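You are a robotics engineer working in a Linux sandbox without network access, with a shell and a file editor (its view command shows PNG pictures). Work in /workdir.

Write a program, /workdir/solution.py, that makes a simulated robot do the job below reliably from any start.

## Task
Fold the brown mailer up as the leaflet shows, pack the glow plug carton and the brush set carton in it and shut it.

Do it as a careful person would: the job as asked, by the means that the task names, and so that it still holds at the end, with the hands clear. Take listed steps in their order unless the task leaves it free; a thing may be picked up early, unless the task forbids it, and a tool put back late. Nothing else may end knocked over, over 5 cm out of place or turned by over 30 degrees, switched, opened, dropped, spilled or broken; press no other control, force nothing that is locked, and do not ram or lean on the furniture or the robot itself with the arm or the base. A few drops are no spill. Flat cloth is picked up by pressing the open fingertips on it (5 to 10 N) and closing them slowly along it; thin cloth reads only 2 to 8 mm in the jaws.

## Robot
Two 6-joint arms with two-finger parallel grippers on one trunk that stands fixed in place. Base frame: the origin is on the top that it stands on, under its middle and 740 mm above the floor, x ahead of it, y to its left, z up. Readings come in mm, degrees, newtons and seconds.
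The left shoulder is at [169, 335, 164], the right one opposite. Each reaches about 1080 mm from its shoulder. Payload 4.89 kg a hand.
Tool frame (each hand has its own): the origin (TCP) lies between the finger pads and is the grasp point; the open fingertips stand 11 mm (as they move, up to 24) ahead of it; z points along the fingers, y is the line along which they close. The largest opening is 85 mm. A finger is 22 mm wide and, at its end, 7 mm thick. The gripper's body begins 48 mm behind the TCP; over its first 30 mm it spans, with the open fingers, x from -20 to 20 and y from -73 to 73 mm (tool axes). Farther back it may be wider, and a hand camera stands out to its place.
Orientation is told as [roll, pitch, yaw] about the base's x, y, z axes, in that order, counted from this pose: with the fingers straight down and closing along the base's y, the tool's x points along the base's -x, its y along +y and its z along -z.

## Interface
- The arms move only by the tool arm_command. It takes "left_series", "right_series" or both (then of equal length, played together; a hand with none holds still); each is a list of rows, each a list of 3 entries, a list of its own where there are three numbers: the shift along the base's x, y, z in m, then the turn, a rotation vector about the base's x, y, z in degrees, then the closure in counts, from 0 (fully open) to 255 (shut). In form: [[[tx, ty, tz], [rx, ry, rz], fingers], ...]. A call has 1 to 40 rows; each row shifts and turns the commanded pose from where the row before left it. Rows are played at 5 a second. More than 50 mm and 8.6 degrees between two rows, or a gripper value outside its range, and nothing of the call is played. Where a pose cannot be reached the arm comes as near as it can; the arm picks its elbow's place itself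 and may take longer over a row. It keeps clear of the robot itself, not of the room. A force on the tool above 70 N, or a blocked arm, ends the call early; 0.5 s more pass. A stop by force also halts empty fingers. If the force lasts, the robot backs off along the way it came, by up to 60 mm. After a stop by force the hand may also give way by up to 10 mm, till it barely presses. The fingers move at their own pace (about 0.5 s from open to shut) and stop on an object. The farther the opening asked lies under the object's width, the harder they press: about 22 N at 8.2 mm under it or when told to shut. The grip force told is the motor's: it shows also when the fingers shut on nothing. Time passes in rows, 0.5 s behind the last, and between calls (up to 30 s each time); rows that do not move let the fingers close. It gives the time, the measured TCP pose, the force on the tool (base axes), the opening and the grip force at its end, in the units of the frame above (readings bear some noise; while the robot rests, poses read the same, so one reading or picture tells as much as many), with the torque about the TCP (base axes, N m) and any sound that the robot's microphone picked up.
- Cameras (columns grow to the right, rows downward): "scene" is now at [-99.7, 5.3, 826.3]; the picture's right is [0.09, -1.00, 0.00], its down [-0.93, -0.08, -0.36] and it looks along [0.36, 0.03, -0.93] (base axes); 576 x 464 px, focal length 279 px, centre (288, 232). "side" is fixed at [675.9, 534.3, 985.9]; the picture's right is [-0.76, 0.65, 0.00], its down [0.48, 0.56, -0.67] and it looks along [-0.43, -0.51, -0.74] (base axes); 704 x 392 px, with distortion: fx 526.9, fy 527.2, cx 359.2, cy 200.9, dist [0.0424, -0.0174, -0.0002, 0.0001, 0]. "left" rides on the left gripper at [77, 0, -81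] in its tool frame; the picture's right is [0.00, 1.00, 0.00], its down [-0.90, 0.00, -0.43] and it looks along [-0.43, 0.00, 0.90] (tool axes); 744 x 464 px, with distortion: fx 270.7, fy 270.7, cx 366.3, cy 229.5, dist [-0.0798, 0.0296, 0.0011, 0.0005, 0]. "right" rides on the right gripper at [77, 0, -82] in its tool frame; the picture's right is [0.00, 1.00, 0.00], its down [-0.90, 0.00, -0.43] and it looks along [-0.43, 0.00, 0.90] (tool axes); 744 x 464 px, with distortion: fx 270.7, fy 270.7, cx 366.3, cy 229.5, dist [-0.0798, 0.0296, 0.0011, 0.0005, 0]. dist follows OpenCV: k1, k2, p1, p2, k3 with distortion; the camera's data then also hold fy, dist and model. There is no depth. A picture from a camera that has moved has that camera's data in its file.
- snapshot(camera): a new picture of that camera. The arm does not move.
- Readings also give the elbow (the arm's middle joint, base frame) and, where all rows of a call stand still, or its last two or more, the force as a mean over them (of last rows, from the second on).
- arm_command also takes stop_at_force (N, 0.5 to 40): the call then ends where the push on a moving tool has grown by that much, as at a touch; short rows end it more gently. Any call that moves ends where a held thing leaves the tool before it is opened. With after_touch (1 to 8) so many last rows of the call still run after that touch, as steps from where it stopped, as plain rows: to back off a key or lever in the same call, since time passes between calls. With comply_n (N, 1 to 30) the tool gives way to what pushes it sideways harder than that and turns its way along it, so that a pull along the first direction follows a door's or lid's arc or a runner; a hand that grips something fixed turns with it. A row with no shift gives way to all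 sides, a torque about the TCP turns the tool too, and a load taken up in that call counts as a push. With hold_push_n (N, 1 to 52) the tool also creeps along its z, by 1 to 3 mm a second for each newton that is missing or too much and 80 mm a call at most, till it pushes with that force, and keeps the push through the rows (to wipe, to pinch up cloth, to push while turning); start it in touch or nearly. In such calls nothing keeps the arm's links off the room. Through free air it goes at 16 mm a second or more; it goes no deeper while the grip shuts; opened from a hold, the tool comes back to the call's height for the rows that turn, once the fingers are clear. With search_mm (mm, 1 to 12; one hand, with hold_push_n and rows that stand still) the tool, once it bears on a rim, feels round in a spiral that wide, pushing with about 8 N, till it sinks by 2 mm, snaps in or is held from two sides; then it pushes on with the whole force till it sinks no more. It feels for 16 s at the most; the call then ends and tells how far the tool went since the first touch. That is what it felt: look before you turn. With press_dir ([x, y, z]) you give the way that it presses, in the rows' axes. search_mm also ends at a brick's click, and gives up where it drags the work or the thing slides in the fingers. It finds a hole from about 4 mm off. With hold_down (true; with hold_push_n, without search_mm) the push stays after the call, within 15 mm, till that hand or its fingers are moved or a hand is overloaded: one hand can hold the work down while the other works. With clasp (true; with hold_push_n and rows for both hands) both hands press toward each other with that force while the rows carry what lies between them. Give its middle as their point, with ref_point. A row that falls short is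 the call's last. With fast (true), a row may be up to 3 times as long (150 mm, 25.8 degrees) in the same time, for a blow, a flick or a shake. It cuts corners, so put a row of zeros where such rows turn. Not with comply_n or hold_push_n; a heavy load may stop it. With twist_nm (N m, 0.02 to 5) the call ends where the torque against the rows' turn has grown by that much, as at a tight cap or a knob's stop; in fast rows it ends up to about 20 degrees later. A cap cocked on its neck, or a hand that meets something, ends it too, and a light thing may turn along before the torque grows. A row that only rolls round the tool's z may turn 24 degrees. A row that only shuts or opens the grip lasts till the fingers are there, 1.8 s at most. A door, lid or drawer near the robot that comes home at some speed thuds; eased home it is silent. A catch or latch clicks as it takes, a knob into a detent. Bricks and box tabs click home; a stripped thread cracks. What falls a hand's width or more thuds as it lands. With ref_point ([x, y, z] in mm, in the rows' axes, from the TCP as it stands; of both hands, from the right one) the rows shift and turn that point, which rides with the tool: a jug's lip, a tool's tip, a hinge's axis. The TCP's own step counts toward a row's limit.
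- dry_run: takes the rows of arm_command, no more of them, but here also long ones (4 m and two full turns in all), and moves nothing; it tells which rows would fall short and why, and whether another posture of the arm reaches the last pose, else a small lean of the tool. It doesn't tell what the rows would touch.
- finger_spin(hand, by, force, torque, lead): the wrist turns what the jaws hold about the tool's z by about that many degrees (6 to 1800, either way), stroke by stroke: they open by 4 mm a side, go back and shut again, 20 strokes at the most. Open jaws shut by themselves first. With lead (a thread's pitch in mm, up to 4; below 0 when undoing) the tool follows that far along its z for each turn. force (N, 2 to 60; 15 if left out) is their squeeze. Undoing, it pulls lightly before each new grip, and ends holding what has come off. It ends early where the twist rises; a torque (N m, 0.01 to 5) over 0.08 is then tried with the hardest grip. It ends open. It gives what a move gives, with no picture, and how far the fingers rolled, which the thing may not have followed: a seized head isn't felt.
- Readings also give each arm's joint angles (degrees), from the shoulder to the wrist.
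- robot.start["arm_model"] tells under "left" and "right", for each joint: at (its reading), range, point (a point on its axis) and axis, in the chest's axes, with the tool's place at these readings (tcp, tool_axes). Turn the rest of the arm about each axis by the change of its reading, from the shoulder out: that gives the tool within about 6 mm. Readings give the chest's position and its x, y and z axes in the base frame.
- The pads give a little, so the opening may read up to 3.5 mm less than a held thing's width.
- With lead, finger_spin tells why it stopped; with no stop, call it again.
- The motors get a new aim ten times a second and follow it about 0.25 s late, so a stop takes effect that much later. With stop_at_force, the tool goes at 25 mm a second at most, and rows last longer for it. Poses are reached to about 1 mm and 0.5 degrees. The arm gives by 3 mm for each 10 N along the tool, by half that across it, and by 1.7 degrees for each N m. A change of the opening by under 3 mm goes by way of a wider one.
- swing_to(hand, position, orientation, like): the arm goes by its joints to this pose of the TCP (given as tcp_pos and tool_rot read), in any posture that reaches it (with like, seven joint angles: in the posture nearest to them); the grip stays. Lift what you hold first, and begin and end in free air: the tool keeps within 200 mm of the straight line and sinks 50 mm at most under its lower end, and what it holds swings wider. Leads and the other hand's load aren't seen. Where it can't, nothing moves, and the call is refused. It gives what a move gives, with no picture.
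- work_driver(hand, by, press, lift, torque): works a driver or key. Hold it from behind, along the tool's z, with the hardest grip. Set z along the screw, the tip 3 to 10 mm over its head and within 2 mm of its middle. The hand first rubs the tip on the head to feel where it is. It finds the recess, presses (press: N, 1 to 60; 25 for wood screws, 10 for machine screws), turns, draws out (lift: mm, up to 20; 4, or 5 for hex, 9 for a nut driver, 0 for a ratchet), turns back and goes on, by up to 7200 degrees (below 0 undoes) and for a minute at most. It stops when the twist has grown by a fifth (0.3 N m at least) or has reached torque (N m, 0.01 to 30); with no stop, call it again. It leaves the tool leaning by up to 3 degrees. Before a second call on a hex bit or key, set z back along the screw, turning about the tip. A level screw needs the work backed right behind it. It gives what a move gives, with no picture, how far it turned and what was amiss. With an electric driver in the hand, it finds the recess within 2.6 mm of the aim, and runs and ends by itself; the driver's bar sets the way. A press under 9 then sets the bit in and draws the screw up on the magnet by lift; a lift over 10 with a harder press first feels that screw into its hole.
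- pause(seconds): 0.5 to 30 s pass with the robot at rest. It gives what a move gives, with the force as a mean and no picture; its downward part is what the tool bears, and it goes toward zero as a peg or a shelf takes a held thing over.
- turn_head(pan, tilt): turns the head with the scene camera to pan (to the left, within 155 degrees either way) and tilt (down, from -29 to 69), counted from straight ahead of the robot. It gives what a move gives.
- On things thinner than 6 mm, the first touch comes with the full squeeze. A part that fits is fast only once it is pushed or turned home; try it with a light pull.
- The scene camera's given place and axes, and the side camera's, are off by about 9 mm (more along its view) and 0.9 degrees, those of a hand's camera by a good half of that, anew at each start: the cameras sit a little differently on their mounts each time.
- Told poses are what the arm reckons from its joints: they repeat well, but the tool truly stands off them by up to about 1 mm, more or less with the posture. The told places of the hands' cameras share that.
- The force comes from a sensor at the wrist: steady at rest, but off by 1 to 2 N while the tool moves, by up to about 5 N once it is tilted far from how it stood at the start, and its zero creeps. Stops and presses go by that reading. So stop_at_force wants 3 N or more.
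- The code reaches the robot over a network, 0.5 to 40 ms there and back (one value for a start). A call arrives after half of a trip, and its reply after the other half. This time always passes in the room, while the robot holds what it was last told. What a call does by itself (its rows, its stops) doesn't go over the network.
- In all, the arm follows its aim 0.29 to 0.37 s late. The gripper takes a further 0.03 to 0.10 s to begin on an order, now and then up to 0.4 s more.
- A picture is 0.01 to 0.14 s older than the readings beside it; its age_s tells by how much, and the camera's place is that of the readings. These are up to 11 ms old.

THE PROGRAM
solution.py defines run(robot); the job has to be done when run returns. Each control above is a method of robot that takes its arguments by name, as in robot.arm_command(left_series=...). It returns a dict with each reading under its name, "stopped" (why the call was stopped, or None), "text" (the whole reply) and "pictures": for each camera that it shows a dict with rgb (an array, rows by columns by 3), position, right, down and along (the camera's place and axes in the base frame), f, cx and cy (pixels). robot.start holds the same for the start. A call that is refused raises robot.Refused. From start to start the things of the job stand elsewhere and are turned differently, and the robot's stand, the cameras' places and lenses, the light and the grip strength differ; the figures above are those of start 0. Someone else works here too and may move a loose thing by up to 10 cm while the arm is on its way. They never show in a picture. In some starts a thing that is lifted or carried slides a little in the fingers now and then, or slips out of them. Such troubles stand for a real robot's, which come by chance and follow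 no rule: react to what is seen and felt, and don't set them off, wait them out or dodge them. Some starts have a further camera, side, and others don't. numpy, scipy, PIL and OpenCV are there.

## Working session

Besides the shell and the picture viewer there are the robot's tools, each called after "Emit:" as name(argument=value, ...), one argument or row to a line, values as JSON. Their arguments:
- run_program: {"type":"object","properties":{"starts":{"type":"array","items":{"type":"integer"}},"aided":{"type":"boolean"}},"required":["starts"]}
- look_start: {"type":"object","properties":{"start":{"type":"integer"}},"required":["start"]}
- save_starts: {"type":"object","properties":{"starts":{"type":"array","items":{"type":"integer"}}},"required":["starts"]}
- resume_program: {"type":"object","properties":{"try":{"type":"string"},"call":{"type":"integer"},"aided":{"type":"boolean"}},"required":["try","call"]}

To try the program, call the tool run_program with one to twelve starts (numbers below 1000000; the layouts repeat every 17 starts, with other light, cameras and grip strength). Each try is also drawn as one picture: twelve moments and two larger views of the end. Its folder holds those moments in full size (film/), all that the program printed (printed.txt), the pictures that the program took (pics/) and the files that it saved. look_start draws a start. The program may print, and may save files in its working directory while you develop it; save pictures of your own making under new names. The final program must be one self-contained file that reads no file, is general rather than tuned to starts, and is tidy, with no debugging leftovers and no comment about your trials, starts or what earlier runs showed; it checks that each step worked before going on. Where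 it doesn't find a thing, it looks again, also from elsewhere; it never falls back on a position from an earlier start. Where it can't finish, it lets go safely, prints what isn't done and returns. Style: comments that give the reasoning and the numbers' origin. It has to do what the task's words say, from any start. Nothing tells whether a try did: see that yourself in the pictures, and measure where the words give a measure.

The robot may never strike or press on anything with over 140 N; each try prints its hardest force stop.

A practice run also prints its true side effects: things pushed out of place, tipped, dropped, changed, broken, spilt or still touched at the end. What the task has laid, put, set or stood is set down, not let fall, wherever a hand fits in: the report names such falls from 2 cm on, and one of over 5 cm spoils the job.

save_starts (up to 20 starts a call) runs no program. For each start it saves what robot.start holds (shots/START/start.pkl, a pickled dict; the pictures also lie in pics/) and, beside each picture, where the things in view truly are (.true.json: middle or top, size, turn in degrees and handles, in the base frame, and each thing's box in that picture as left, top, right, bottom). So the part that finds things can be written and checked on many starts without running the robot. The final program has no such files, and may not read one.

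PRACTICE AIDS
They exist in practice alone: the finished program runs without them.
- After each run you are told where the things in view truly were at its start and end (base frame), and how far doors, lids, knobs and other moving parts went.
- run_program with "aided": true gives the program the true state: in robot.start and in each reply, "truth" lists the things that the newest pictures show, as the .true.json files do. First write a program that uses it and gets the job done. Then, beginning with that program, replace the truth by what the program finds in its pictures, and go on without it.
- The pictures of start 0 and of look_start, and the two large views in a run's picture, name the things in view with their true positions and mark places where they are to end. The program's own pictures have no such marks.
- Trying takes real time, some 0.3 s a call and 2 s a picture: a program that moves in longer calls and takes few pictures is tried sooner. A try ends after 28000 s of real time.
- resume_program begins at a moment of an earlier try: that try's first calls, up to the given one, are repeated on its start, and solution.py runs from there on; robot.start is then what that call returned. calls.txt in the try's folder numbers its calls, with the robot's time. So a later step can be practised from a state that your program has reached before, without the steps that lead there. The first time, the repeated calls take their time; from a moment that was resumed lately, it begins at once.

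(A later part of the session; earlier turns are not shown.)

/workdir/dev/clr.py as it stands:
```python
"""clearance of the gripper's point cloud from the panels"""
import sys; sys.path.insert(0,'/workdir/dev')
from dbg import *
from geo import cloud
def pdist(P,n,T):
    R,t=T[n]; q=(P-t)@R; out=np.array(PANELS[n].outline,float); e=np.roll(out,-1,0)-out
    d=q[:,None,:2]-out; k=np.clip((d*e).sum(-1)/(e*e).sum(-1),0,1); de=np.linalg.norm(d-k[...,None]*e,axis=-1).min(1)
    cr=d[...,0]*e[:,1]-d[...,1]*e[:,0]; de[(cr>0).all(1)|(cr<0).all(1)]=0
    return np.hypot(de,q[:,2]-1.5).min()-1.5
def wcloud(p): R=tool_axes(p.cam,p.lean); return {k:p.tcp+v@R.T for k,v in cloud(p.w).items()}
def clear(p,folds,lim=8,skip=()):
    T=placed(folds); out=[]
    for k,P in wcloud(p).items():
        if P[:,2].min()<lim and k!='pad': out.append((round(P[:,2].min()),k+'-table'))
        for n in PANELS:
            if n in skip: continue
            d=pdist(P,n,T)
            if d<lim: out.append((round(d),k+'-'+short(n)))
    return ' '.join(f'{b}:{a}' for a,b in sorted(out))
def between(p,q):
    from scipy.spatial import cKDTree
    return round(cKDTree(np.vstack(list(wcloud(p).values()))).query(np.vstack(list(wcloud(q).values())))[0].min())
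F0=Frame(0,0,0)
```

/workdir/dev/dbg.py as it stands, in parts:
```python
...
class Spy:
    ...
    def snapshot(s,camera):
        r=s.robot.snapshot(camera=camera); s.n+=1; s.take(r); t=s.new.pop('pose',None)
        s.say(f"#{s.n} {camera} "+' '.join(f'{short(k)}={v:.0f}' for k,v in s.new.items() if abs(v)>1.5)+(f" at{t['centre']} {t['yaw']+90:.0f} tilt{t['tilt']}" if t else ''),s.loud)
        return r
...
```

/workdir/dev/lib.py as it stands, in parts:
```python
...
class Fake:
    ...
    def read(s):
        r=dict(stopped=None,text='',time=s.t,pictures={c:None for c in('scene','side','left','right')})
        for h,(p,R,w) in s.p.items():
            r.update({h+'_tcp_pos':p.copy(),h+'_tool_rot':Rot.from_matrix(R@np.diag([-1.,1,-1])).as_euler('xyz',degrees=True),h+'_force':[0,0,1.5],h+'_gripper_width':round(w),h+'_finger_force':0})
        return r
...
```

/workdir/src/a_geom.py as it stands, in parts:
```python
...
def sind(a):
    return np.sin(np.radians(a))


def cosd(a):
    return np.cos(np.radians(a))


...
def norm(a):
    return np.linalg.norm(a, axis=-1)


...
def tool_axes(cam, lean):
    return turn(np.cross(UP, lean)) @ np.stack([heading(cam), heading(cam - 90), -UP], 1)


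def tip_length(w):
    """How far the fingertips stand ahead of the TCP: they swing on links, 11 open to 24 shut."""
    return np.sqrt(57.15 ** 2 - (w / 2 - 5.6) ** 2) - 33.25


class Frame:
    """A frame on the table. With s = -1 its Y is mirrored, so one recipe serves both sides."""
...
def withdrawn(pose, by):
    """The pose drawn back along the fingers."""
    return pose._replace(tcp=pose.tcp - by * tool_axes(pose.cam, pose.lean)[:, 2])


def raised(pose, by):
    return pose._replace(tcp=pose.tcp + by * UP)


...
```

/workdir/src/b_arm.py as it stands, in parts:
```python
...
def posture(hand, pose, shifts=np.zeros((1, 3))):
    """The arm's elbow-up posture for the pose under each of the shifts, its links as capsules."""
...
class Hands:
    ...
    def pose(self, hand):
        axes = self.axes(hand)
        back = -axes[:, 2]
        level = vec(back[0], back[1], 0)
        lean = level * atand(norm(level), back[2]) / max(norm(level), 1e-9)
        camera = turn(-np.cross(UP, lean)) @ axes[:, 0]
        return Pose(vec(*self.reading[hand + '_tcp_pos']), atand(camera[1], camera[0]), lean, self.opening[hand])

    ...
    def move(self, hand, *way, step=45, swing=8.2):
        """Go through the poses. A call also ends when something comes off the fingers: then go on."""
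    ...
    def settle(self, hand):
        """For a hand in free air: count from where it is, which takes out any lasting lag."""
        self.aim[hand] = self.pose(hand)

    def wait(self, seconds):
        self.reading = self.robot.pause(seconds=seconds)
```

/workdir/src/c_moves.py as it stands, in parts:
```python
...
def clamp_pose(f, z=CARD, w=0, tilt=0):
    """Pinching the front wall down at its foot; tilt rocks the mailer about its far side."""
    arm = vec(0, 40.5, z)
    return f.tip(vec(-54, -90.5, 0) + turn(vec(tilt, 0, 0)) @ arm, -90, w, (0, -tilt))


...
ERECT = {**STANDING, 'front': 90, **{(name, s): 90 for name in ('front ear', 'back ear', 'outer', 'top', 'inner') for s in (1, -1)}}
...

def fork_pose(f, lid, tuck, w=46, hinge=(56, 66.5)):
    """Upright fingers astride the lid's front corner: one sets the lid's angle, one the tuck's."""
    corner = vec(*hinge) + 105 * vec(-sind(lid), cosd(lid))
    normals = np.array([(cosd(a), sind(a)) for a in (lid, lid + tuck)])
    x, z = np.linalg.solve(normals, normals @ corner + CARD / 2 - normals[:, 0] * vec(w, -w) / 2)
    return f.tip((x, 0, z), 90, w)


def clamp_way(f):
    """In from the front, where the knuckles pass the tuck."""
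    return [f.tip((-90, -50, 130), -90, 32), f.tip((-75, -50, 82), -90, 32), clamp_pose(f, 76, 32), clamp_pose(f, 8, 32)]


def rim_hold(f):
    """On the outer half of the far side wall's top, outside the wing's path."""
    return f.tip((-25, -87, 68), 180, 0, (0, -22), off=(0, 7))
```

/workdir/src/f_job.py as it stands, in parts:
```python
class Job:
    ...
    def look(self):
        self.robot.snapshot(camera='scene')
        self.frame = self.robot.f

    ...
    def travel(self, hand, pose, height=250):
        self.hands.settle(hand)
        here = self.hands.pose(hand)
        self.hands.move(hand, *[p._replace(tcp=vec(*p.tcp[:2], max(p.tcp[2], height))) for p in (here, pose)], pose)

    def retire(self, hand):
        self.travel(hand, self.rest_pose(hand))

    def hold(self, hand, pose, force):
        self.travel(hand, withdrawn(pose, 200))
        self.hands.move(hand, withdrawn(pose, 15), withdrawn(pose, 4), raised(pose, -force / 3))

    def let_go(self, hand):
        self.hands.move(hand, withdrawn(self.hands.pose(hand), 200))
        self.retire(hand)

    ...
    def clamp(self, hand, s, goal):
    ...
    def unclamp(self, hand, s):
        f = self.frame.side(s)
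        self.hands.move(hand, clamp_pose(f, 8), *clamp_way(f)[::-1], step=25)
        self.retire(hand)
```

View /workdir/runs/051_start12/film.png

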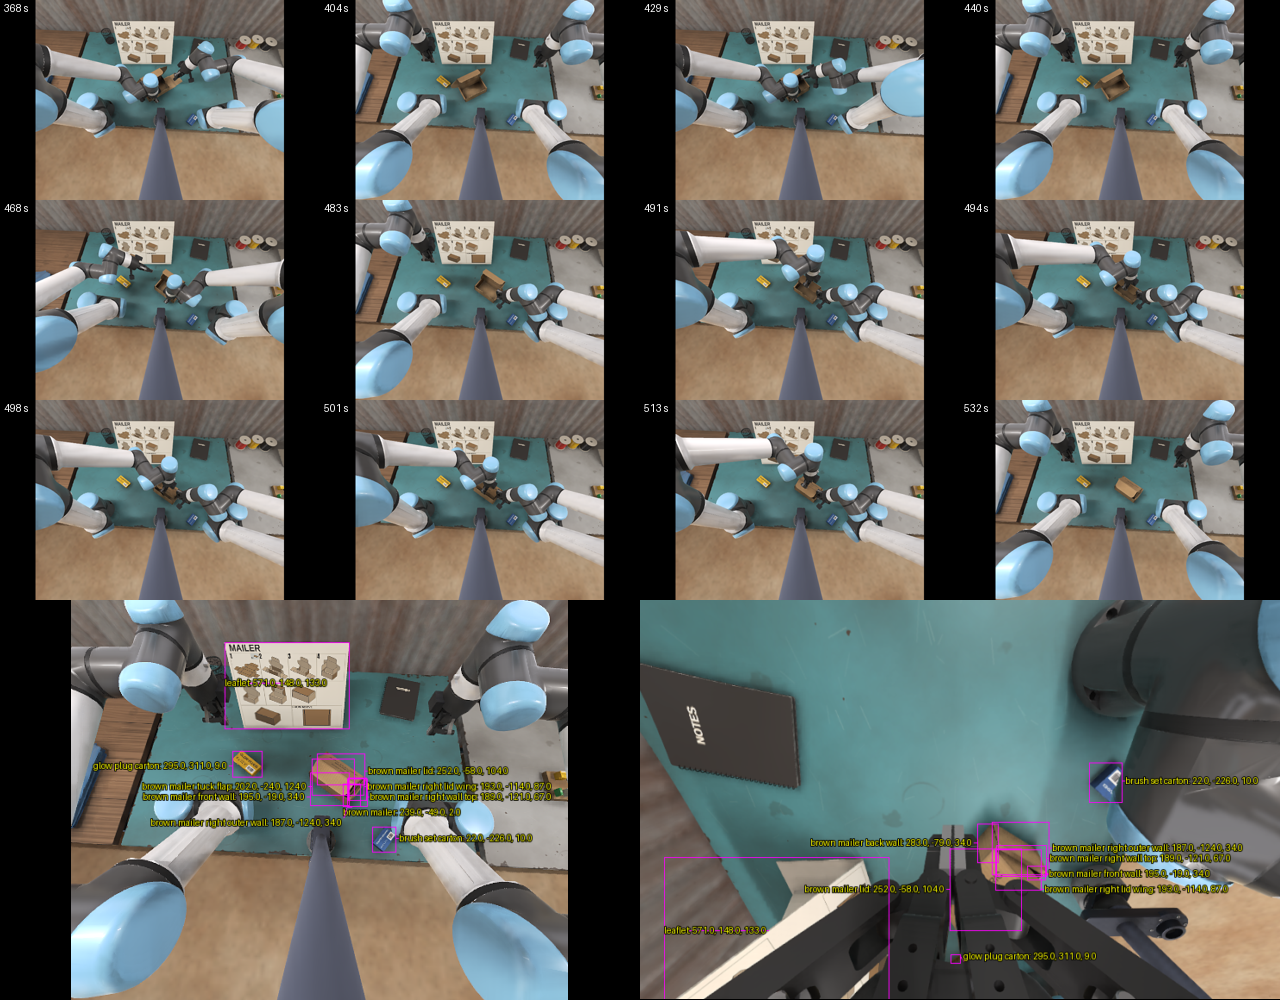

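```bash
cd /workdir; python3 - <<'E'
p='src/c_moves.py'; s=open(p).read()
a=s.index("def fork_pose"); b=s.index("def clamp_way")
s=s[:a]+'''def fork_pose(f, lid, tuck, w=44, hinge=(55, 66.5)):
    """Fingers astride the lid's front corner: one sets the lid's angle, one the tuck's."""
    lean = np.interp(lid, (0, 55, 80), (24, -8, 0))
    corner = vec(*hinge) + 105 * vec(-sind(lid), cosd(lid))
    normals = np.array([(cosd(a), sind(a)) for a in (lid, lid + tuck)])
    across = normals @ vec(cosd(lean), -sind(lean))
    x, z = np.linalg.solve(normals, normals @ corner + CARD / 2 - across * vec(w, -w) / 2)
    return f.tip((x, 0, z), 90, w, (lean, 0))


'''+s[b:]
s=s.replace("f.tip((-25, -87, 68), 180, 0, (0, -22), off=(0, 7))","f.tip((5, -92, 68), -90, 0, (0, -15), off=(-3, 0))")
open(p,'w').write(s)
E
cat > /tmp/a.py <<'E'
import sys; sys.path.insert(0,'/workdir/dev')
from clr import *
for lid,tuck in ((0,108),(10,110),(20,112),(35,113),(50,113),(58,112),(66,108),(74,102),(80,98)):
    p=fork_pose(F0,lid,tuck); fo={**ERECT,'back':89,'lid':lid+1,'tuck':tuck,('wing',1):90,('wing',-1):90}
    tip=p.tcp+tool_axes(p.cam,p.lean)[:,2]*tip_length(44); c=vec(55-105*sind(lid),0,66.5+105*cosd(lid)); ty=tool_axes(p.cam,p.lean)[:,1]
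    print(lid,tuck,tip,'a,b',norm(tip+22*ty-c).round(),norm(tip-22*ty-c).round(),clear(p,fo,6),'| holder',clear(rim_hold(F0),fo,8),between(p,rim_hold(F0)))
print(clear(rim_hold(F0),{**ERECT,'tuck':64,('wing',-1):90},12))
f=Frame(270,20,0)
for h,p in (('right',rim_hold(f)),('left',fork_pose(f,0,110)),('left',fork_pose(f,55,110)),('right',clamp_pose(f))):
    q=posture(h,p); print(h,q.elbow,q.roll,gap(q.links,posture('right',rim_hold(f)).links))
E
python3 /tmp/a.py
cat > solution.py <<'E'
import sys; sys.path.insert(0,'/workdir/dev')
from dbg import *
def run(robot):
    robot=Spy(robot); j=Job(robot); j.look(); H=j.hands
    j.clamp('right',1,Frame(270,20,0)); j.unclamp('right',1); j.look()
    robot.show=True
    f=j.frame
    j.hold('right',rim_hold(f),22); j.look()
    p=fork_pose(f,0,108); j.travel('left',withdrawn(p,70)); H.move('left',p,step=10); j.look()
    for lid,tuck in ((15,111),(30,113),(45,113),(58,112),(66,108),(74,102),(80,98)):
        H.move('left',fork_pose(f,lid,tuck),step=8,swing=4); j.look()
    for z in (71,67,63,60):
        H.move('left',f.tip((-18,0,z),90,44),step=3); j.look()
    H.wait(5); H.move('left',f.tip((-18,0,150),90,44),step=10); j.look(); j.retire('left'); j.let_go('right'); H.wait(10); j.look(); robot.snapshot(camera='side')
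E
```

```text
0 108 [ 36.4   0.  151.6] a,b 29.0 40.0 pad-lid:0 pad-tuck:0 | holder pad-o-:0 pad-t-:0 pad-i-:2 link-w-:6 68
10 110 [ 23.    0.  144.8] a,b 33.0 39.0 pad-lid:0 pad-tuck:0 | holder pad-o-:0 pad-t-:0 pad-i-:2 link-w-:6 pad-w-:6 63
20 112 [ 11.4   0.  136.2] a,b 36.0 38.0 pad-lid:0 pad-tuck:0 | holder pad-o-:0 pad-t-:0 pad-i-:2 pad-w-:4 link-w-:6 55
35 113 [ -3.1   0.  122.2] a,b 40.0 35.0 pad-lid:0 pad-tuck:0 | holder pad-o-:0 pad-t-:0 pad-i-:2 pad-w-:3 link-w-:6 link-lid:7 48
50 113 [-14.2   0.  106.2] a,b 42.0 32.0 pad-lid:0 pad-tuck:0 | holder pad-o-:0 pad-t-:0 pad-i-:2 pad-w-:3 link-lid:6 link-w-:6 47
58 112 [-18.5   0.   97.9] a,b 43.0 28.0 pad-lid:0 pad-tuck:0 | holder pad-o-:0 pad-t-:0 pad-i-:2 pad-w-:3 link-lid:7 link-w-:7 48
66 108 [-22.6   0.   91.2] a,b 43.0 20.0 pad-lid:0 pad-tuck:0 | holder pad-o-:0 pad-t-:0 pad-i-:2 pad-w-:3 link-lid:7 link-w-:7 pad-lid:7 46
74 102 [-26.3   0.   84.3] a,b 43.0 12.0 pad-lid:0 pad-tuck:0 | holder pad-o-:0 pad-t-:0 pad-i-:2 pad-w-:3 pad-lid:5 44
80 98 [-28.1   0.   78.8] a,b 43.0 6.0 pad-lid:0 pad-tuck:0 | holder pad-o-:0 pad-t-:0 pad-i-:2 pad-w-:3 pad-lid:4 42
pad-o-:0 pad-t-:0 pad-i-:2 link-w-:6 pad-w-:11 body-tuck:12 pad-be-:12
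right [142.] [-59.5] [-140.]
left [105.1] [-58.4] [73.1]
left [127.7] [-39.7] [53.7]
right [134.7] [-40.4] [-140.]
```

Emit:
resume_program(
  try="051_start12",
  call=269,
  aided=true,
)

```text
start 12: the program ran to its end; ended at 542 s after 47 calls; force stops 0; side effects: none; picture: runs/052_start12/film.png
truly, at the start (base frame, mm): brown mailer middle [168.0, 50.0, 2.0], turned -101.0 degrees; glow plug carton middle [295.0, 311.0, 9.0], turned -126.0 degrees; brown mailer inside top [172.0, 50.0, 3.0], turned -101.0 degrees; brush set carton middle [22.0, -226.0, 10.0], turned -38.0 degrees; leaflet middle [571.0, 148.0, 133.0], turned -87.0 degrees; pen pot middle [710.0, 500.0, 49.0], turned -90.0 degrees; brown mailer tuck flap middle [416.0, 2.0, 2.0], turned to -0.0 degrees (shut 90.0, open 0.0); brown mailer lid middle [337.0, 18.0, 2.0], turned to -0.0 degrees (shut 90.0, open 0.0); brown mailer right lid wing middle [317.0, -84.0, 2.0], turned to 0.0 degrees (shut 90.0, open 0.0); brown mailer left lid wing middle [356.0, 119.0, 2.0], turned to 0.0 degrees (shut 90.0, open 0.0); brown mailer left inner wall middle [206.0, 241.0, 2.0], turned to 0.0 degrees (shut 90.0, open 0.0); notebook middle [660.0, -320.0, 7.0], turned -102.0 degrees
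truly, at the end (base frame, mm): brown mailer middle [271.0, 23.0, 2.0], turned -89.0 degrees; glow plug carton middle [295.0, 311.0, 9.0], turned -126.0 degrees; brush set carton middle [22.0, -226.0, 10.0], turned -38.0 degrees; brown mailer left lid wing middle [277.0, 101.0, 91.0], turned to 94.4 degrees (shut 90.0, open 0.0); brown mailer left wall top middle [270.0, 111.0, 67.0], turned to 87.6 degrees (shut 90.0, open 0.0); brown mailer left outer wall middle [270.0, 114.0, 34.0], turned to 89.5 degrees (shut 90.0, open 0.0); brown mailer right lid wing middle [279.0, -56.0, 91.0], turned to 90.7 degrees (shut 90.0, open 0.0); brown mailer left inner wall middle [270.0, 107.0, 35.0], turned to 91.7 degrees (shut 90.0, open 0.0); brown mailer right wall top middle [272.0, -64.0, 67.0], turned to 89.6 degrees (shut 90.0, open 0.0); brown mailer tuck flap middle [238.0, 23.0, 131.0], turned to 81.5 degrees (shut 90.0, open 0.0); brown mailer lid middle [296.0, 24.0, 107.0], turned to 44.2 degrees (shut 90.0, open 0.0); brown mailer right outer wall middle [272.0, -68.0, 34.0], turned to 89.5 degrees (shut 90.0, open 0.0); brown mailer right front ear middle [239.0, -65.0, 35.0], turned to 89.4 degrees (shut 90.0, open 0.0); leaflet middle [571.0, 148.0, 133.0], turned -87.0 degrees; brown mailer back wall middle [327.0, 24.0, 34.0], turned to 85.8 degrees (shut 90.0, open 0.0); brown mailer front wall middle [214.0, 23.0, 34.0], turned to 83.9 degrees (shut 90.0, open 0.0)
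truly, parts that move: brown mailer tuck flap turns from 90 (shut) to 0 (open) degrees: -0 at the start, -0 to 110.4 on the way, 81.5 at the end; brown mailer lid turns from 90 (shut) to 0 (open) degrees: -0 at the start, -1.9 to 81.7 on the way, 44.2 at the end; brown mailer right lid wing turns from 90 (shut) to 0 (open) degrees: 0 at the start, -0.6 to 155.4 on the way, 90.7 at the end; brown mailer left lid wing turns from 90 (shut) to 0 (open) degrees: 0 at the start, 0 to 161.1 on the way, 94.4 at the end; brown mailer left inner wall turns from 90 (shut) to 0 (open) degrees: 0 at the start, 0 to 91.7 on the way, 91.7 at the end; brown mailer left wall top turns from 90 (shut) to 0 (open) degrees: 87.9 at the start, 87.6 to 87.9 on the way, 87.6 at the end; brown mailer left outer wall turns from 90 (shut) to 0 (open) degrees: 89.6 at the start, 89.5 to 89.6 on the way, 89.5 at the end; brown mailer back wall turns from 90 (shut) to 0 (open) degrees: 88.6 at the start, 85.7 to 91.2 on the way, 85.8 at the end
nt=91 t+=88 back=91 i+=92 o+=90 at[271.0, 23.0, 2.0] 1 tilt0
#21 506s l3 tip[-20.6  -3.2 100.1] F[-1.7 -1.1  5.8] w44.4 oF[-2.6 -1.4 16.4] el128 j7 -40 
#22 scene t-=90 w-=91 tuck=108 lid=54 o-=90 front=91 w+=94 t+=88 back=91 i+=92 o+=90 at[271.0, 23.0, 2.0] 1 tilt0
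#23 508s l1 tip[-21.7  -2.9  98.6] F[ 2.   3.2 17.7] w45.6 oF[-3.1 -0.9 16.1] el127 j7 -40 
#24 scene t-=90 w-=91 tuck=107 lid=56 o-=90 front=91 w+=94 t+=88 back=91 i+=92 o+=90
#25 509s l1 tip[-23.7  -3.2  97.9] F[ 2.9  7.4 31.8] w48.4 oF[-2.9 -1.3 16.5] el127 j7 -40 
#26 scene t-=90 w-=91 tuck=99 lid=58 o-=90 front=84 w+=94 t+=88 back=91 i+=92 o+=90
#27 510s l1 tip[-22.5  -3.2  97.5] F[ 9.8  7.1 40.7] w51.2 oF[-2.9 -1.2 16.1] el126 j7 -41 
#28 scene t-=90 w-=91 tuck=99 lid=58 o-=90 front=84 w+=94 t+=88 back=91 i+=92 o+=90
#29 512s l5 tip[-17.6  -3.2  87.3] F[ 1.9  5.3 23. ] w75.2 oF[-2.8 -1.5 16.2] el126 j7 -43 
#30 scene lid=58 t-=90 w-=91 tuck=99 o-=90 front=84 w+=94 back=91 t+=88 i+=92 o+=90
#31 513s l2 tip[-17.1  -3.5  84.2] F[ 5.   4.6 19.3] w79.6 oF[-2.8 -1.3 16.3] el127 j7 -43 
#32 scene lid=58 t-=90 w-=91 tuck=99 o-=90 front=84 w+=94 back=91 t+=88 i+=92 o+=90
#33 514s l2 tip[-16.8  -3.4  82.4] F[ 4.2  5.2 25.3] w81.6 oF[-2.6 -1.3 16.2] el127 j7 -43 
#34 scene lid=58 t-=90 w-=91 tuck=99 o-=90 front=84 w+=94 back=91 t+=88 i+=92 o+=90
#35 515s l1 tip[-16.7  -3.5  82.2] F[ 3.   6.3 31.3] w81.6 oF[-2.7 -1.5 15.9] el127 j7 -44 
#36 scene lid=58 t-=90 w-=91 tuck=100 o-=90 front=84 w+=94 back=91 t+=88 i+=92 o+=90
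#37 pause {'seconds': 5}
#38 523s l9 tip[-19.7  -2.6 118.3] F[-0.1 -0.6  1. ] w57.2 oF[-0.8 -0.6  3. ] el124 j7 -43 stopped in row 8 (left hand): the held thing left the tool
#39 524s r1 tip[  3.5 -97.2  65.8] F[-1.1  0.1 16.2] w0.0 oF[ 0.6 -0.4  1.4] el142 j7 -60 
#40 525s l4 tip[-18.9  -2.1 149.2] F[-0.4 -0.1  0.2] w44.0 oF[-1.  -0.1 15.9] el120 j7 -43 
#41 scene w-=91 t-=90 tuck=82 o-=90 lid=44 w+=94 back=86 front=84 t+=88 i+=92 o+=90 at[271.0, 23.0, 2.0] 1 tilt0
#42 528s l10 tip[ 33.6 275.6 256.8] F[-0.7  0.   0.1] w0.0 oF[-1.7  0.1 16. ] el124 j7 -93 
#43 530s r5 tip[   1.3 -151.2  257.2] F[-0.3  0.5 -0.1] w0.0 oF[-1.1  0.   0.3] el124 j7 -69 
#44 532s r6 tip[  23.3 -323.3  256.8] F[0.  0.8 0.4] w0.0 oF[-0.6 -0.4  0.1] el124 j7 -94 
#45 pause {'seconds': 10}
#46 scene w+=94 t+=88 o+=90 w-=91 i+=92 t-=90 tuck=82 lid=44 o-=90 back=86 front=84 at[271.0, 23.0, 2.0] 1 tilt0
#47 side w+=94 t+=88 o+=90 w-=91 i+=92 t-=90 tuck=82 lid=44 o-=90 back=86 front=84 at[271.0, 23.0, 2.0] 1 tilt0
```

```bash
cd /workdir; sed -n '10,22p' runs/052_start12/log.txt | cut -c1-200
```

```text
#10 496s r7 tip[  5.1 -94.3  65.4] F[-3.5 -1.2 17.1] w0.0 oF[-0.4  0.1  0.1] el142 j7 -60 
#11 scene t-=90 w-=91 o-=90 i-=90 back=89 front=91 tuck=72 w+=94 t+=88 i+=92 o+=90 at[271.0, 23.0, 2.0] 1 tilt0
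#12 498s l9 tip[ 64.   -4.7 215.9] F[-0.7  0.   0.3] w44.4 oF[-3.1 -0.8 16.8] el95 j7 -60 
#13 500s l7 tip[ 35.   -3.9 152.9] F[-0.7  0.1  1.7] w44.4 oF[-3.4 -0.9 17. ] el105 j7 -58 
#14 scene tuck=102 t-=90 w-=91 lid=6 o-=90 i-=90 w+=94 back=89 front=91 t+=88 i+=92 o+=90 at[271.0, 23.0, 2.0] 1 tilt0
#15 502s l4 tip[ 16.6  -3.7 141.9] F[ 1.6 -0.   2.7] w43.6 oF[-3.3 -1.  17.1] el112 j7 -53 
#16 scene tuck=109 t-=90 w-=91 lid=11 o-=90 i-=90 w+=94 back=91 front=91 t+=88 i+=92 o+=90 at[271.0, 23.0, 2.0] 1 tilt0
#17 504s l3 tip[  0.8  -3.3 129.6] F[ 1.2 -0.8  4.8] w44.8 oF[-3.2 -1.1 16.5] el118 j7 -48 
#18 scene tuck=110 t-=90 w-=91 lid=26 o-=90 w+=94 t+=88 back=91 front=91 i+=92 o+=90 at[271.0, 23.0, 2.0] 1 tilt0
#19 505s l3 tip[-12.1  -3.2 114.1] F[1.3 0.3 3.6] w44.8 oF[-2.8 -1.2 16.3] el124 j7 -43 
#20 scene tuck=110 w-=91 t-=90 lid=41 o-=90 w+=94 front=91 t+=88 back=91 i+=92 o+=90 at[271.0, 23.0, 2.0] 1 tilt0
#21 506s l3 tip[-20.6  -3.2 100.1] F[-1.7 -1.1  5.8] w44.4 oF[-2.6 -1.4 16.4] el128 j7 -40 
#22 scene t-=90 w-=91 tuck=108 lid=54 o-=90 front=91 w+=94 t+=88 back=91 i+=92 o+=90 at[271.0, 23.0, 2.0] 1 tilt0
```

```bash
cd /workdir; sed -i 's/def fork_pose(f, lid, tuck, w=44, hinge=(55, 66.5))/def fork_pose(f, lid, tuck, w=38, hinge=(53, 66.5))/' src/c_moves.py
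cat > solution.py <<'E'
import sys; sys.path.insert(0,'/workdir/dev')
from dbg import *
def run(robot):
    robot=Spy(robot); j=Job(robot); j.look(); H=j.hands
    robot.show=True
    f=j.frame; H.aim['right']=raised(H.pose('right'),-5)
    p=fork_pose(f,0,108); j.travel('left',withdrawn(p,70)); H.move('left',p,step=10)
    H.move('left',*[fork_pose(f,*a) for a in ((15,115),(30,120),(45,123))],step=8,swing=4); j.look()
    for lid,tuck in ((56,123),(64,118),(72,110),(79,101)):
        H.move('left',fork_pose(f,lid,tuck),step=8,swing=4); j.look()
    for z in (71,67,63,60):
        H.move('left',f.tip((-20,0,z),90,38),step=3); j.look()
    H.wait(5); H.move('left',f.tip((-20,0,150),90,38),step=10); j.look(); j.retire('left'); j.let_go('right'); H.wait(10); j.look()
E
```

```text
(no output)
```

Emit:
resume_program(
  try="052_start12",
  call=280,
  aided=true,
)

```text
start 12: the program ran to its end; ended at 542 s after 33 calls; force stops 0; side effects: none; picture: runs/053_start12/film.png
truly, at the start (base frame, mm): brown mailer middle [168.0, 50.0, 2.0], turned -101.0 degrees; glow plug carton middle [295.0, 311.0, 9.0], turned -126.0 degrees; brown mailer inside top [172.0, 50.0, 3.0], turned -101.0 degrees; brush set carton middle [22.0, -226.0, 10.0], turned -38.0 degrees; leaflet middle [571.0, 148.0, 133.0], turned -87.0 degrees; pen pot middle [710.0, 500.0, 49.0], turned -90.0 degrees; brown mailer tuck flap middle [416.0, 2.0, 2.0], turned to -0.0 degrees (shut 90.0, open 0.0); brown mailer lid middle [337.0, 18.0, 2.0], turned to -0.0 degrees (shut 90.0, open 0.0); brown mailer right lid wing middle [317.0, -84.0, 2.0], turned to 0.0 degrees (shut 90.0, open 0.0); brown mailer left lid wing middle [356.0, 119.0, 2.0], turned to 0.0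 degrees (shut 90.0, open 0.0); brown mailer left inner wall middle [206.0, 241.0, 2.0], turned to 0.0 degrees (shut 90.0, open 0.0); notebook middle [660.0, -320.0, 7.0], turned -102.0 degrees
truly, at the end (base frame, mm): glow plug carton middle [295.0, 311.0, 9.0], turned -126.0 degrees; brush set carton middle [22.0, -226.0, 10.0], turned -38.0 degrees; brown mailer left wall top middle [275.0, 112.0, 67.0], turned to 87.6 degrees (shut 90.0, open 0.0); brown mailer left lid wing middle [279.0, 101.0, 55.0], turned to 94.4 degrees (shut 90.0, open 0.0); brown mailer left inner wall middle [275.0, 108.0, 35.0], turned to 91.8 degrees (shut 90.0, open 0.0); brown mailer right wall top middle [273.0, -64.0, 67.0], turned to 89.6 degrees (shut 90.0, open 0.0); brown mailer right lid wing middle [278.0, -55.0, 55.0], turned to 90.7 degrees (shut 90.0, open 0.0); brown mailer right outer wall middle [273.0, -67.0, 34.0], turned to 89.6 degrees (shut 90.0, open 0.0); brown mailer lid middle [284.0, 24.0, 78.0], turned to 83.1 degrees (shut 90.0, open 0.0); brown mailer tuck flap middle [228.0, 24.0, 61.0], turned to 93.7 degrees (shut 90.0, open 0.0); leaflet middle [571.0, 148.0, 133.0], turned -87.0 degrees; brown mailer front wall middle [221.0, 24.0, 34.0], turned to 90.8 degrees (shut 90.0, open 0.0)
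truly, parts that move: brown mailer tuck flap turns from 90 (shut) to 0 (open) degrees: -0 at the start, -0 to 116.9 on the way, 93.7 at the end; brown mailer lid turns from 90 (shut) to 0 (open) degrees: -0 at the start, -0 to 98.5 on the way, 83.1 at the end; brown mailer right lid wing turns from 90 (shut) to 0 (open) degrees: 0 at the start, 0 to 90.8 on the way, 90.7 at the end; brown mailer left lid wing turns from 90 (shut) to 0 (open) degrees: 0 at the start, 0 to 94.6 on the way, 94.4 at the end; brown mailer left inner wall turns from 90 (shut) to 0 (open) degrees: 0 at the start, 0 to 91.8 on the way, 91.8 at the end; brown mailer right wall top turns from 90 (shut) to 0 (open) degrees: 89.6 at the start, 89.6 to 89.6 on the way, 89.6 at the end; brown mailer right outer wall turns from 90 (shut) to 0 (open) degrees: 89.6 at the start, 89.6 to 90.4 on the way, 89.6 at the end; brown mailer back wall turns from 90 (shut) to 0 (open) degrees: 89.2 at the start, 84 to 91.2 on the way, 84 at the end
505s l1 tip[-23.   -0.8  96.5] F[1.9 0.4 4. ] w39.6 oF[-2.7 -1.3 16.5] el128 j7 -39 
#9 scene t-=90 w-=91 tuck=111 lid=60 o-=90 front=91 w+=94 back=91 i+=92 at[271.0, 23.0, 2.0] 1 tilt0
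#10 506s l2 tip[-28.7  -0.9  89. ] F[ 0.7 -0.4  2. ] w38.4 oF[-0.8 -0.5  3. ] el128 j7 -40 stopped in row 2 (left hand): the held thing left the tool
#11 507s r1 tip[  2.9 -97.4  65.6] F[-3.6 -2.6 13.9] w0.0 oF[0.2 0.1 1.8] el143 j7 -60 
#12 508s l1 tip[-28.6  -0.8  89.4] F[ 0.8 -1.5  3. ] w38.4 oF[-4.  -2.2 14.3] el127 j7 -40 
#13 scene t-=90 w-=91 tuck=105 lid=69 o-=90 front=91 w+=94 t+=88 back=91 i+=92 at[271.0, 23.0, 2.0] 1 tilt0
#14 509s l1 tip[-32.4   0.2  82.1] F[2.  0.3 3.3] w38.4 oF[-3.6 -1.9 14. ] el128 j7 -41 
#15 scene t-=90 w-=91 lid=77 tuck=101 o-=90 front=91 w+=94 t+=88 back=91 i+=92 at[271.0, 23.0, 2.0] 1 tilt0
#16 512s l6 tip[-20.8   0.3  72. ] F[-4.3  0.8  3.8] w39.2 oF[ 0.7 -0.7 13.5] el127 j7 -42 
#17 scene t-=90 lid=93 w-=91 tuck=86 o-=90 front=91 t+=88 w+=94 back=84 i+=92 at[274.0, 24.0, 2.0] 0 tilt0
#18 513s l2 tip[-22.8  -1.1  68.2] F[-1.6  0.4  3. ] w37.6 oF[ 0.4 -0.6 13.2] el128 j7 -42 
#19 scene t-=90 lid=96 w-=91 o-=90 tuck=83 front=91 t+=88 w+=94 back=84 i+=92 at[274.0, 24.0, 2.0] -1 tilt0
#20 514s l2 tip[-23.2  -1.5  67. ] F[-0.2  0.2  1.5] w37.6 oF[-0.6 -0.2  2.7] el128 j7 -42 stopped in row 2 (left hand): the held thing left the tool
#21 515s r1 tip[  4.1 -97.5  65.7] F[ 0.  -0.6 12.3] w0.0 oF[-0.2  0.3  1.1] el142 j7 -60 
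#22 516s l2 tip[-22.9  -1.4  65.4] F[-0.3  1.2  6.1] w38.0 oF[-0.2 -0.9 12. ] el128 j7 -42 
#23 scene t-=90 lid=98 w-=91 o-=90 tuck=81 front=91 t+=88 back=84 w+=94 i+=92 at[274.0, 24.0, 2.0] -1 tilt0
#24 517s l1 tip[-21.4  -1.4  64.3] F[ 1.4  2.2 11. ] w39.2 oF[-0.1 -0.6 12.2] el128 j7 -42 
#25 scene t-=90 lid=98 w-=91 o-=90 tuck=81 front=91 t+=88 back=84 w+=94 i+=92 at[274.0, 24.0, 2.0] -1 tilt0
#26 pause {'seconds': 5}
#27 525s l9 tip[-22.9  -1.4 149.8] F[-0.7 -0.   0.3] w37.6 oF[-0.4 -0.9 12.4] el120 j7 -42 
#28 scene t-=90 w-=91 o-=90 lid=83 tuck=94 back=84 front=91 t+=88 w+=94 i+=92 at[274.0, 24.0, 2.0] -1 tilt0
#29 528s l10 tip[ 21.3 275.9 257. ] F[-0.6 -0.2 -0.1] w0.0 oF[-0.4 -1.4 13.3] el124 j7 -93 
#30 530s r5 tip[   4.9 -151.9  256.8] F[-0.4  0.2 -0.3] w0.0 oF[-1.  -0.2  0.3] el124 j7 -70 
#31 532s r6 tip[  31.9 -323.7  257.3] F[-0.5  0.6  0.7] w0.0 oF[-0.8 -0.6  0.2] el124 j7 -93 
#32 pause {'seconds': 10}
#33 scene t+=88 w+=94 i+=92 t-=90 w-=91 o-=90 lid=83 tuck=94 back=84 front=91 at[274.0, 24.0, 2.0] -1 tilt0
```

```bash
cd /workdir; cat > solution.py <<'E'
import sys; sys.path.insert(0,'/workdir/dev')
from dbg import *
def run(robot):
    robot=Spy(robot); j=Job(robot); j.look(); H=j.hands
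    robot.show=True
    f=j.frame; H.aim['right']=raised(H.pose('right'),-5); H.opening['left']=38; H.settle('left')
    H.move('left',f.tip((-20,0,100),90,38),f.tip((-25,0,100),90,0)); j.look()
    for x,z in ((-30,80),(-35,72),(-38,68),(-41,65),(-43,61),(-45,57)):
        H.move('left',f.tip((x,0,z),90,0),step=3); j.look()
    H.wait(20); j.look(); H.move('left',f.tip((-45,0,150),90,0),step=10); j.look(); robot.snapshot(camera='left'); H.wait(10); j.look()
E
```

```text
(no output)
```

Emit:
resume_program(
  try="053_start12",
  call=295,
  aided=true,
)

```text
start 12: the program ran to its end; ended at 555 s after 24 calls; force stops 0; side effects: post box right roll is still touched; picture: runs/054_start12/film.png
truly, at the start (base frame, mm): brown mailer middle [168.0, 50.0, 2.0], turned -101.0 degrees; glow plug carton middle [295.0, 311.0, 9.0], turned -126.0 degrees; brown mailer inside top [172.0, 50.0, 3.0], turned -101.0 degrees; brush set carton middle [22.0, -226.0, 10.0], turned -38.0 degrees; leaflet middle [571.0, 148.0, 133.0], turned -87.0 degrees; pen pot middle [710.0, 500.0, 49.0], turned -90.0 degrees; brown mailer tuck flap middle [416.0, 2.0, 2.0], turned to -0.0 degrees (shut 90.0, open 0.0); brown mailer lid middle [337.0, 18.0, 2.0], turned to -0.0 degrees (shut 90.0, open 0.0); brown mailer right lid wing middle [317.0, -84.0, 2.0], turned to 0.0 degrees (shut 90.0, open 0.0); brown mailer left lid wing middle [356.0, 119.0, 2.0], turned to 0.0 degrees (shut 90.0, open 0.0); brown mailer left inner wall middle [206.0, 241.0, 2.0], turned to 0.0 degrees (shut 90.0, open 0.0); notebook middle [660.0, -320.0, 7.0], turned -102.0 degrees
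truly, at the end (base frame, mm): brown mailer middle [276.0, 24.0, 2.0], turned -91.0 degrees; glow plug carton middle [295.0, 311.0, 9.0], turned -126.0 degrees; brush set carton middle [22.0, -226.0, 10.0], turned -38.0 degrees; brown mailer right wall top middle [274.0, -63.0, 67.0], turned to 89.6 degrees (shut 90.0, open 0.0); brown mailer right lid wing middle [277.0, -55.0, 57.0], turned to 90.7 degrees (shut 90.0, open 0.0); brown mailer right outer wall middle [274.0, -67.0, 34.0], turned to 90.4 degrees (shut 90.0, open 0.0); brown mailer right back ear middle [307.0, -64.0, 35.0], turned to 90.0 degrees (shut 90.0, open 0.0); brown mailer lid middle [285.0, 24.0, 80.0], turned to 79.5 degrees (shut 90.0, open 0.0); brown mailer tuck flap middle [229.0, 25.0, 66.0], turned to 94.2 degrees (shut 90.0, open 0.0); brown mailer back wall middle [332.0, 23.0, 34.0], turned to 85.0 degrees (shut 90.0, open 0.0); brown mailer front wall middle [220.0, 25.0, 34.0], turned to 87.4 degrees (shut 90.0, open 0.0); brown mailer left wall top middle [277.0, 112.0, 67.0], turned to 87.2 degrees (shut 90.0, open 0.0); brown mailer left lid wing middle [280.0, 102.0, 57.0], turned to 94.4 degrees (shut 90.0, open 0.0); brown mailer left front ear middle [246.0, 112.0, 34.0], turned to 89.4 degrees (shut 90.0, open 0.0); brown mailer left inner wall middle [277.0, 108.0, 35.0], turned to 92.1 degrees (shut 90.0, open 0.0); brown mailer left outer wall middle [277.0, 115.0, 34.0], turned to 89.5 degrees (shut 90.0, open 0.0)
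truly, parts that move: brown mailer tuck flap turns from 90 (shut) to 0 (open) degrees: -0 at the start, -0 to 117 on the way, 94.2 at the end; brown mailer lid turns from 90 (shut) to 0 (open) degrees: -0 at the start, -0 to 98.4 on the way, 79.5 at the end; brown mailer right lid wing turns from 90 (shut) to 0 (open) degrees: 0 at the start, 0 to 90.8 on the way, 90.7 at the end; brown mailer left lid wing turns from 90 (shut) to 0 (open) degrees: 0 at the start, 0 to 94.5 on the way, 94.4 at the end; brown mailer left inner wall turns from 90 (shut) to 0 (open) degrees: 0 at the start, 0 to 92.1 on the way, 92.1 at the end; brown mailer right wall top turns from 90 (shut) to 0 (open) degrees: 89.6 at the start, 89.5 to 89.6 on the way, 89.6 at the end; brown mailer right outer wall turns from 90 (shut) to 0 (open) degrees: 90.4 at the start, 90.2 to 90.4 on the way, 90.4 at the end; brown mailer right inner wall turns from 90 (shut) to 0 (open) degrees: 89.8 at the start, 89.8 to 89.8 on the way, 89.8 at the end
#1 scene t-=90 w-=91 lid=77 tuck=101 o-=90 i-=90 front=91 t+=88 back=91 i+=92 o+=90 at[271.0, 23.0, 2.0] 1 tilt0
#2 511s l2 tip[-25.1   0.2 100.7] F[-0.8  3.   5.5] w20.0 oF[ 0.5 -0.8 12.8] el125 j7 -42 
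#3 scene t-=90 w-=91 tuck=117 lid=70 o-=90 i-=90 front=91 t+=88 back=86 i+=92 o+=90 at[275.0, 23.0, 2.0] 0 tilt0
#4 513s l7 tip[-34.1  -0.1  79.2] F[-0.2  0.3  1.4] w0.0 oF[-0.1 -0.5  1.9] el127 j7 -42 stopped in row 7 (left hand): the held thing left the tool
#5 514s r1 tip[  2.1 -96.8  65.5] F[ 0.2 -0.8 13.7] w0.0 oF[-0.2  0.6  1.2] el143 j7 -60 
#6 515s l1 tip[-34.2  -0.1  80.4] F[0.3 0.4 0.9] w0.0 oF[ 0.4 -0.9 13.3] el127 j7 -42 
#7 scene t-=90 w-=91 tuck=89 lid=89 o-=90 i-=90 front=91 t+=88 i+=92 back=84 o+=90 at[277.0, 23.0, 2.0] -2 tilt0
#8 517s l4 tip[-41.1  -2.   72.3] F[1.2 0.6 1.5] w0.0 oF[ 0.4 -1.1 13.3] el128 j7 -41 
#9 scene t-=90 w-=91 tuck=85 o-=90 lid=94 i-=90 front=91 t+=88 i+=92 back=84 o+=90 at[277.0, 23.0, 2.0] -2 tilt0
#10 518s l2 tip[-43.5  -2.2  68.5] F[ 0.4 -0.2  2. ] w0.0 oF[ 0.3 -0.9 13.6] el128 j7 -41 
#11 scene t-=90 w-=91 tuck=83 o-=90 i-=90 lid=96 front=91 t+=88 i+=92 back=84 o+=90 at[277.0, 23.0, 2.0] -2 tilt0
#12 519s l2 tip[-46.6  -2.4  65.7] F[3.  0.3 2.6] w0.0 oF[ 0.  -1.  13.4] el129 j7 -40 
#13 scene t-=90 w-=91 tuck=82 o-=90 front=91 i-=90 lid=97 t+=88 i+=92 o+=90 back=84 at[277.0, 23.0, 2.0] -2 tilt0
#14 520s l2 tip[-47.8  -2.7  63.4] F[ 3.1 -1.5  5.9] w0.0 oF[ 0.3 -0.9 13.2] el129 j7 -40 
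#15 scene t-=90 front=90 tuck=81 w-=91 o-=90 i-=90 lid=98 t+=87 i+=92 o+=90 back=84 at[277.0, 24.0, 2.0] -1 tilt0
#16 521s l2 tip[-48.4  -2.8  62.3] F[ 5.4  1.5 13.8] w0.0 oF[ 0.2 -0.7 13.3] el130 j7 -40 
#17 scene t-=90 front=89 tuck=82 w-=91 o-=90 i-=90 lid=98 t+=87 i+=92 o+=90 back=85 at[277.0, 24.0, 2.0] -1 tilt0
#18 pause {'seconds': 20}
#19 scene t-=90 front=88 tuck=81 w-=91 o-=90 i-=90 lid=98 t+=87 i+=92 o+=90 back=85 at[276.0, 24.0, 2.0] -1 tilt0
#20 545s l10 tip[-50.4  -2.2 149.9] F[-0.2 -0.3  0.2] w0.0 oF[-0.6 -0.5 13.4] el122 j7 -40 
#21 scene t-=90 w-=91 o-=90 i-=90 lid=80 tuck=94 back=85 front=88 t+=87 i+=92 o+=90 at[276.0, 24.0, 2.0] -1 tilt0
#22 left t-=90 w-=91 o-=90 be-=90 lid=80 tuck=94 back=85 front=88 t+=87 w+=94 fe+=89 i+=92 o+=90 at[276.0, 24.0, 2.0] -1 tilt0
#23 pause {'seconds': 10}
#24 scene t-=90 w-=91 o-=90 be-=90 lid=80 tuck=94 back=85 front=87 t+=87 w+=94 fe+=89 i+=92 o+=90 at[276.0, 24.0, 2.0] -1 tilt0
```

```bash
cd /workdir; cat > solution.py <<'E'
import sys; sys.path.insert(0,'/workdir/dev')
from dbg import *
def run(robot):
    robot=Spy(robot); j=Job(robot); j.look(); H=j.hands
    robot.show=True
    f=j.frame; H.aim['right']=raised(H.pose('right'),-5); H.opening['left']=38; H.settle('left')
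    for x,z in ((-35,76),(-37,71),(-39,67),(-41,64),(-42,61)):
        H.move('left',f.tip((x,0,z),90,38,(6,0)),step=3); j.look()
    H.wait(10); j.look(); H.move('left',f.tip((-42,0,150),90,38),step=10); j.look(); H.wait(10); j.look()
E
```

```text
(no output)
```

Emit:
resume_program(
  try="053_start12",
  call=295,
  aided=true,
)

```text
start 12: the program ran to its end; ended at 539 s after 17 calls; force stops 0; side effects: post box right roll is still touched; picture: runs/055_start12/film.png
truly, at the start (base frame, mm): brown mailer middle [168.0, 50.0, 2.0], turned -101.0 degrees; glow plug carton middle [295.0, 311.0, 9.0], turned -126.0 degrees; brown mailer inside top [172.0, 50.0, 3.0], turned -101.0 degrees; brush set carton middle [22.0, -226.0, 10.0], turned -38.0 degrees; leaflet middle [571.0, 148.0, 133.0], turned -87.0 degrees; pen pot middle [710.0, 500.0, 49.0], turned -90.0 degrees; brown mailer tuck flap middle [416.0, 2.0, 2.0], turned to -0.0 degrees (shut 90.0, open 0.0); brown mailer lid middle [337.0, 18.0, 2.0], turned to -0.0 degrees (shut 90.0, open 0.0); brown mailer right lid wing middle [317.0, -84.0, 2.0], turned to 0.0 degrees (shut 90.0, open 0.0); brown mailer left lid wing middle [356.0, 119.0, 2.0], turned to 0.0 degrees (shut 90.0, open 0.0); brown mailer left inner wall middle [206.0, 241.0, 2.0], turned to 0.0 degrees (shut 90.0, open 0.0); notebook middle [660.0, -320.0, 7.0], turned -102.0 degrees
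truly, at the end (base frame, mm): brown mailer middle [271.0, 23.0, 2.0], turned -89.0 degrees; glow plug carton middle [295.0, 311.0, 9.0], turned -126.0 degrees; brush set carton middle [22.0, -226.0, 10.0], turned -38.0 degrees; brown mailer right wall top middle [273.0, -63.0, 67.0], turned to 89.6 degrees (shut 90.0, open 0.0); brown mailer right lid wing middle [269.0, -56.0, 53.0], turned to 90.7 degrees (shut 90.0, open 0.0); brown mailer right outer wall middle [273.0, -67.0, 34.0], turned to 90.4 degrees (shut 90.0, open 0.0); brown mailer lid middle [273.0, 24.0, 76.0], turned to 78.0 degrees (shut 90.0, open 0.0); brown mailer tuck flap middle [221.0, 23.0, 57.0], turned to 99.5 degrees (shut 90.0, open 0.0); brown mailer back wall middle [325.0, 24.0, 34.0], turned to 91.2 degrees (shut 90.0, open 0.0); brown mailer front wall middle [217.0, 23.0, 34.0], turned to 89.1 degrees (shut 90.0, open 0.0); brown mailer left wall top middle [270.0, 111.0, 67.0], turned to 87.5 degrees (shut 90.0, open 0.0); brown mailer left lid wing middle [267.0, 101.0, 53.0], turned to 94.5 degrees (shut 90.0, open 0.0); brown mailer left inner wall middle [270.0, 107.0, 35.0], turned to 91.8 degrees (shut 90.0, open 0.0); brown mailer left outer wall middle [270.0, 115.0, 34.0], turned to 89.6 degrees (shut 90.0, open 0.0); leaflet middle [571.0, 148.0, 133.0], turned -87.0 degrees
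truly, parts that move: brown mailer tuck flap turns from 90 (shut) to 0 (open) degrees: -0 at the start, -0 to 101.1 on the way, 99.5 at the end; brown mailer lid turns from 90 (shut) to 0 (open) degrees: -0 at the start, -0 to 91.4 on the way, 78 at the end; brown mailer right lid wing turns from 90 (shut) to 0 (open) degrees: 0 at the start, 0 to 90.8 on the way, 90.7 at the end; brown mailer left lid wing turns from 90 (shut) to 0 (open) degrees: 0 at the start, 0 to 94.5 on the way, 94.5 at the end; brown mailer left inner wall turns from 90 (shut) to 0 (open) degrees: 0 at the start, 0 to 91.8 on the way, 91.8 at the end; brown mailer right wall top turns from 90 (shut) to 0 (open) degrees: 89.6 at the start, 89.6 to 89.6 on the way, 89.6 at the end; brown mailer right outer wall turns from 90 (shut) to 0 (open) degrees: 90.4 at the start, 90.4 to 90.4 on the way, 90.4 at the end; brown mailer front wall turns from 90 (shut) to 0 (open) degrees: 90.9 at the start, 89.1 to 90.9 on the way, 89.1 at the end
#1 scene t-=90 w-=91 lid=77 tuck=101 o-=90 front=91 w+=94 t+=88 back=91 i+=92 o+=90 at[271.0, 23.0, 2.0] 1 tilt0
#2 511s l3 tip[-34.5  -0.1  77. ] F[2.1 0.5 5.2] w38.8 oF[-3.3 -2.  14. ] el126 j7 -44 
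#3 scene t-=90 lid=83 w-=91 tuck=99 o-=90 front=90 w+=94 t+=88 back=91 i+=92 o+=90 at[271.0, 23.0, 2.0] 1 tilt0
#4 512s l2 tip[-36.5  -0.1  71.4] F[1.5 0.7 3.8] w38.4 oF[-3.4 -1.9 13.8] el126 j7 -44 
#5 scene t-=90 lid=88 w-=91 o-=90 tuck=91 front=89 t+=88 w+=94 back=91 i+=92 o+=90 at[271.0, 23.0, 2.0] 1 tilt0
#6 513s l2 tip[-38.2  -0.1  67.7] F[2.  0.8 4.7] w38.4 oF[-3.3 -1.6 13.7] el127 j7 -44 
#7 scene t-=90 lid=91 w-=91 o-=90 tuck=88 front=89 t+=88 w+=94 back=91 i+=92 o+=90 at[271.0, 23.0, 2.0] 1 tilt0
#8 514s l2 tip[-38.8  -0.4  67.6] F[ 5.   2.  11.6] w39.2 oF[-2.8 -1.6 14. ] el127 j7 -43 
#9 scene t-=90 lid=91 w-=91 o-=90 front=89 tuck=88 t+=88 w+=94 back=91 i+=92 o+=90 at[271.0, 23.0, 2.0] 1 tilt0
#10 516s l2 tip[-39.   -0.4  67.3] F[ 5.1  0.7 17.8] w39.6 oF[-3.1 -2.1 14.1] el127 j7 -43 
#11 scene t-=90 lid=91 w-=91 o-=90 front=89 tuck=88 t+=88 w+=94 back=91 i+=92 o+=90 at[271.0, 23.0, 2.0] 1 tilt0
#12 pause {'seconds': 10}
#13 scene t-=90 lid=91 w-=91 o-=90 front=89 tuck=88 t+=88 w+=94 back=91 i+=92 o+=90 at[271.0, 23.0, 2.0] 1 tilt0
#14 529s l9 tip[-42.1   0.3 149.2] F[-0.6 -0.1  0.1] w38.0 oF[-2.9 -1.5 13.8] el122 j7 -40 
#15 scene t-=90 w-=91 o-=90 lid=78 tuck=99 back=91 front=89 t+=88 w+=94 i+=92 o+=90 at[271.0, 23.0, 2.0] 1 tilt0
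#16 pause {'seconds': 10}
#17 scene t-=90 w-=91 o-=90 lid=78 tuck=100 back=91 front=89 t+=88 w+=94 i+=92 o+=90 at[271.0, 23.0, 2.0] 1 tilt0
```

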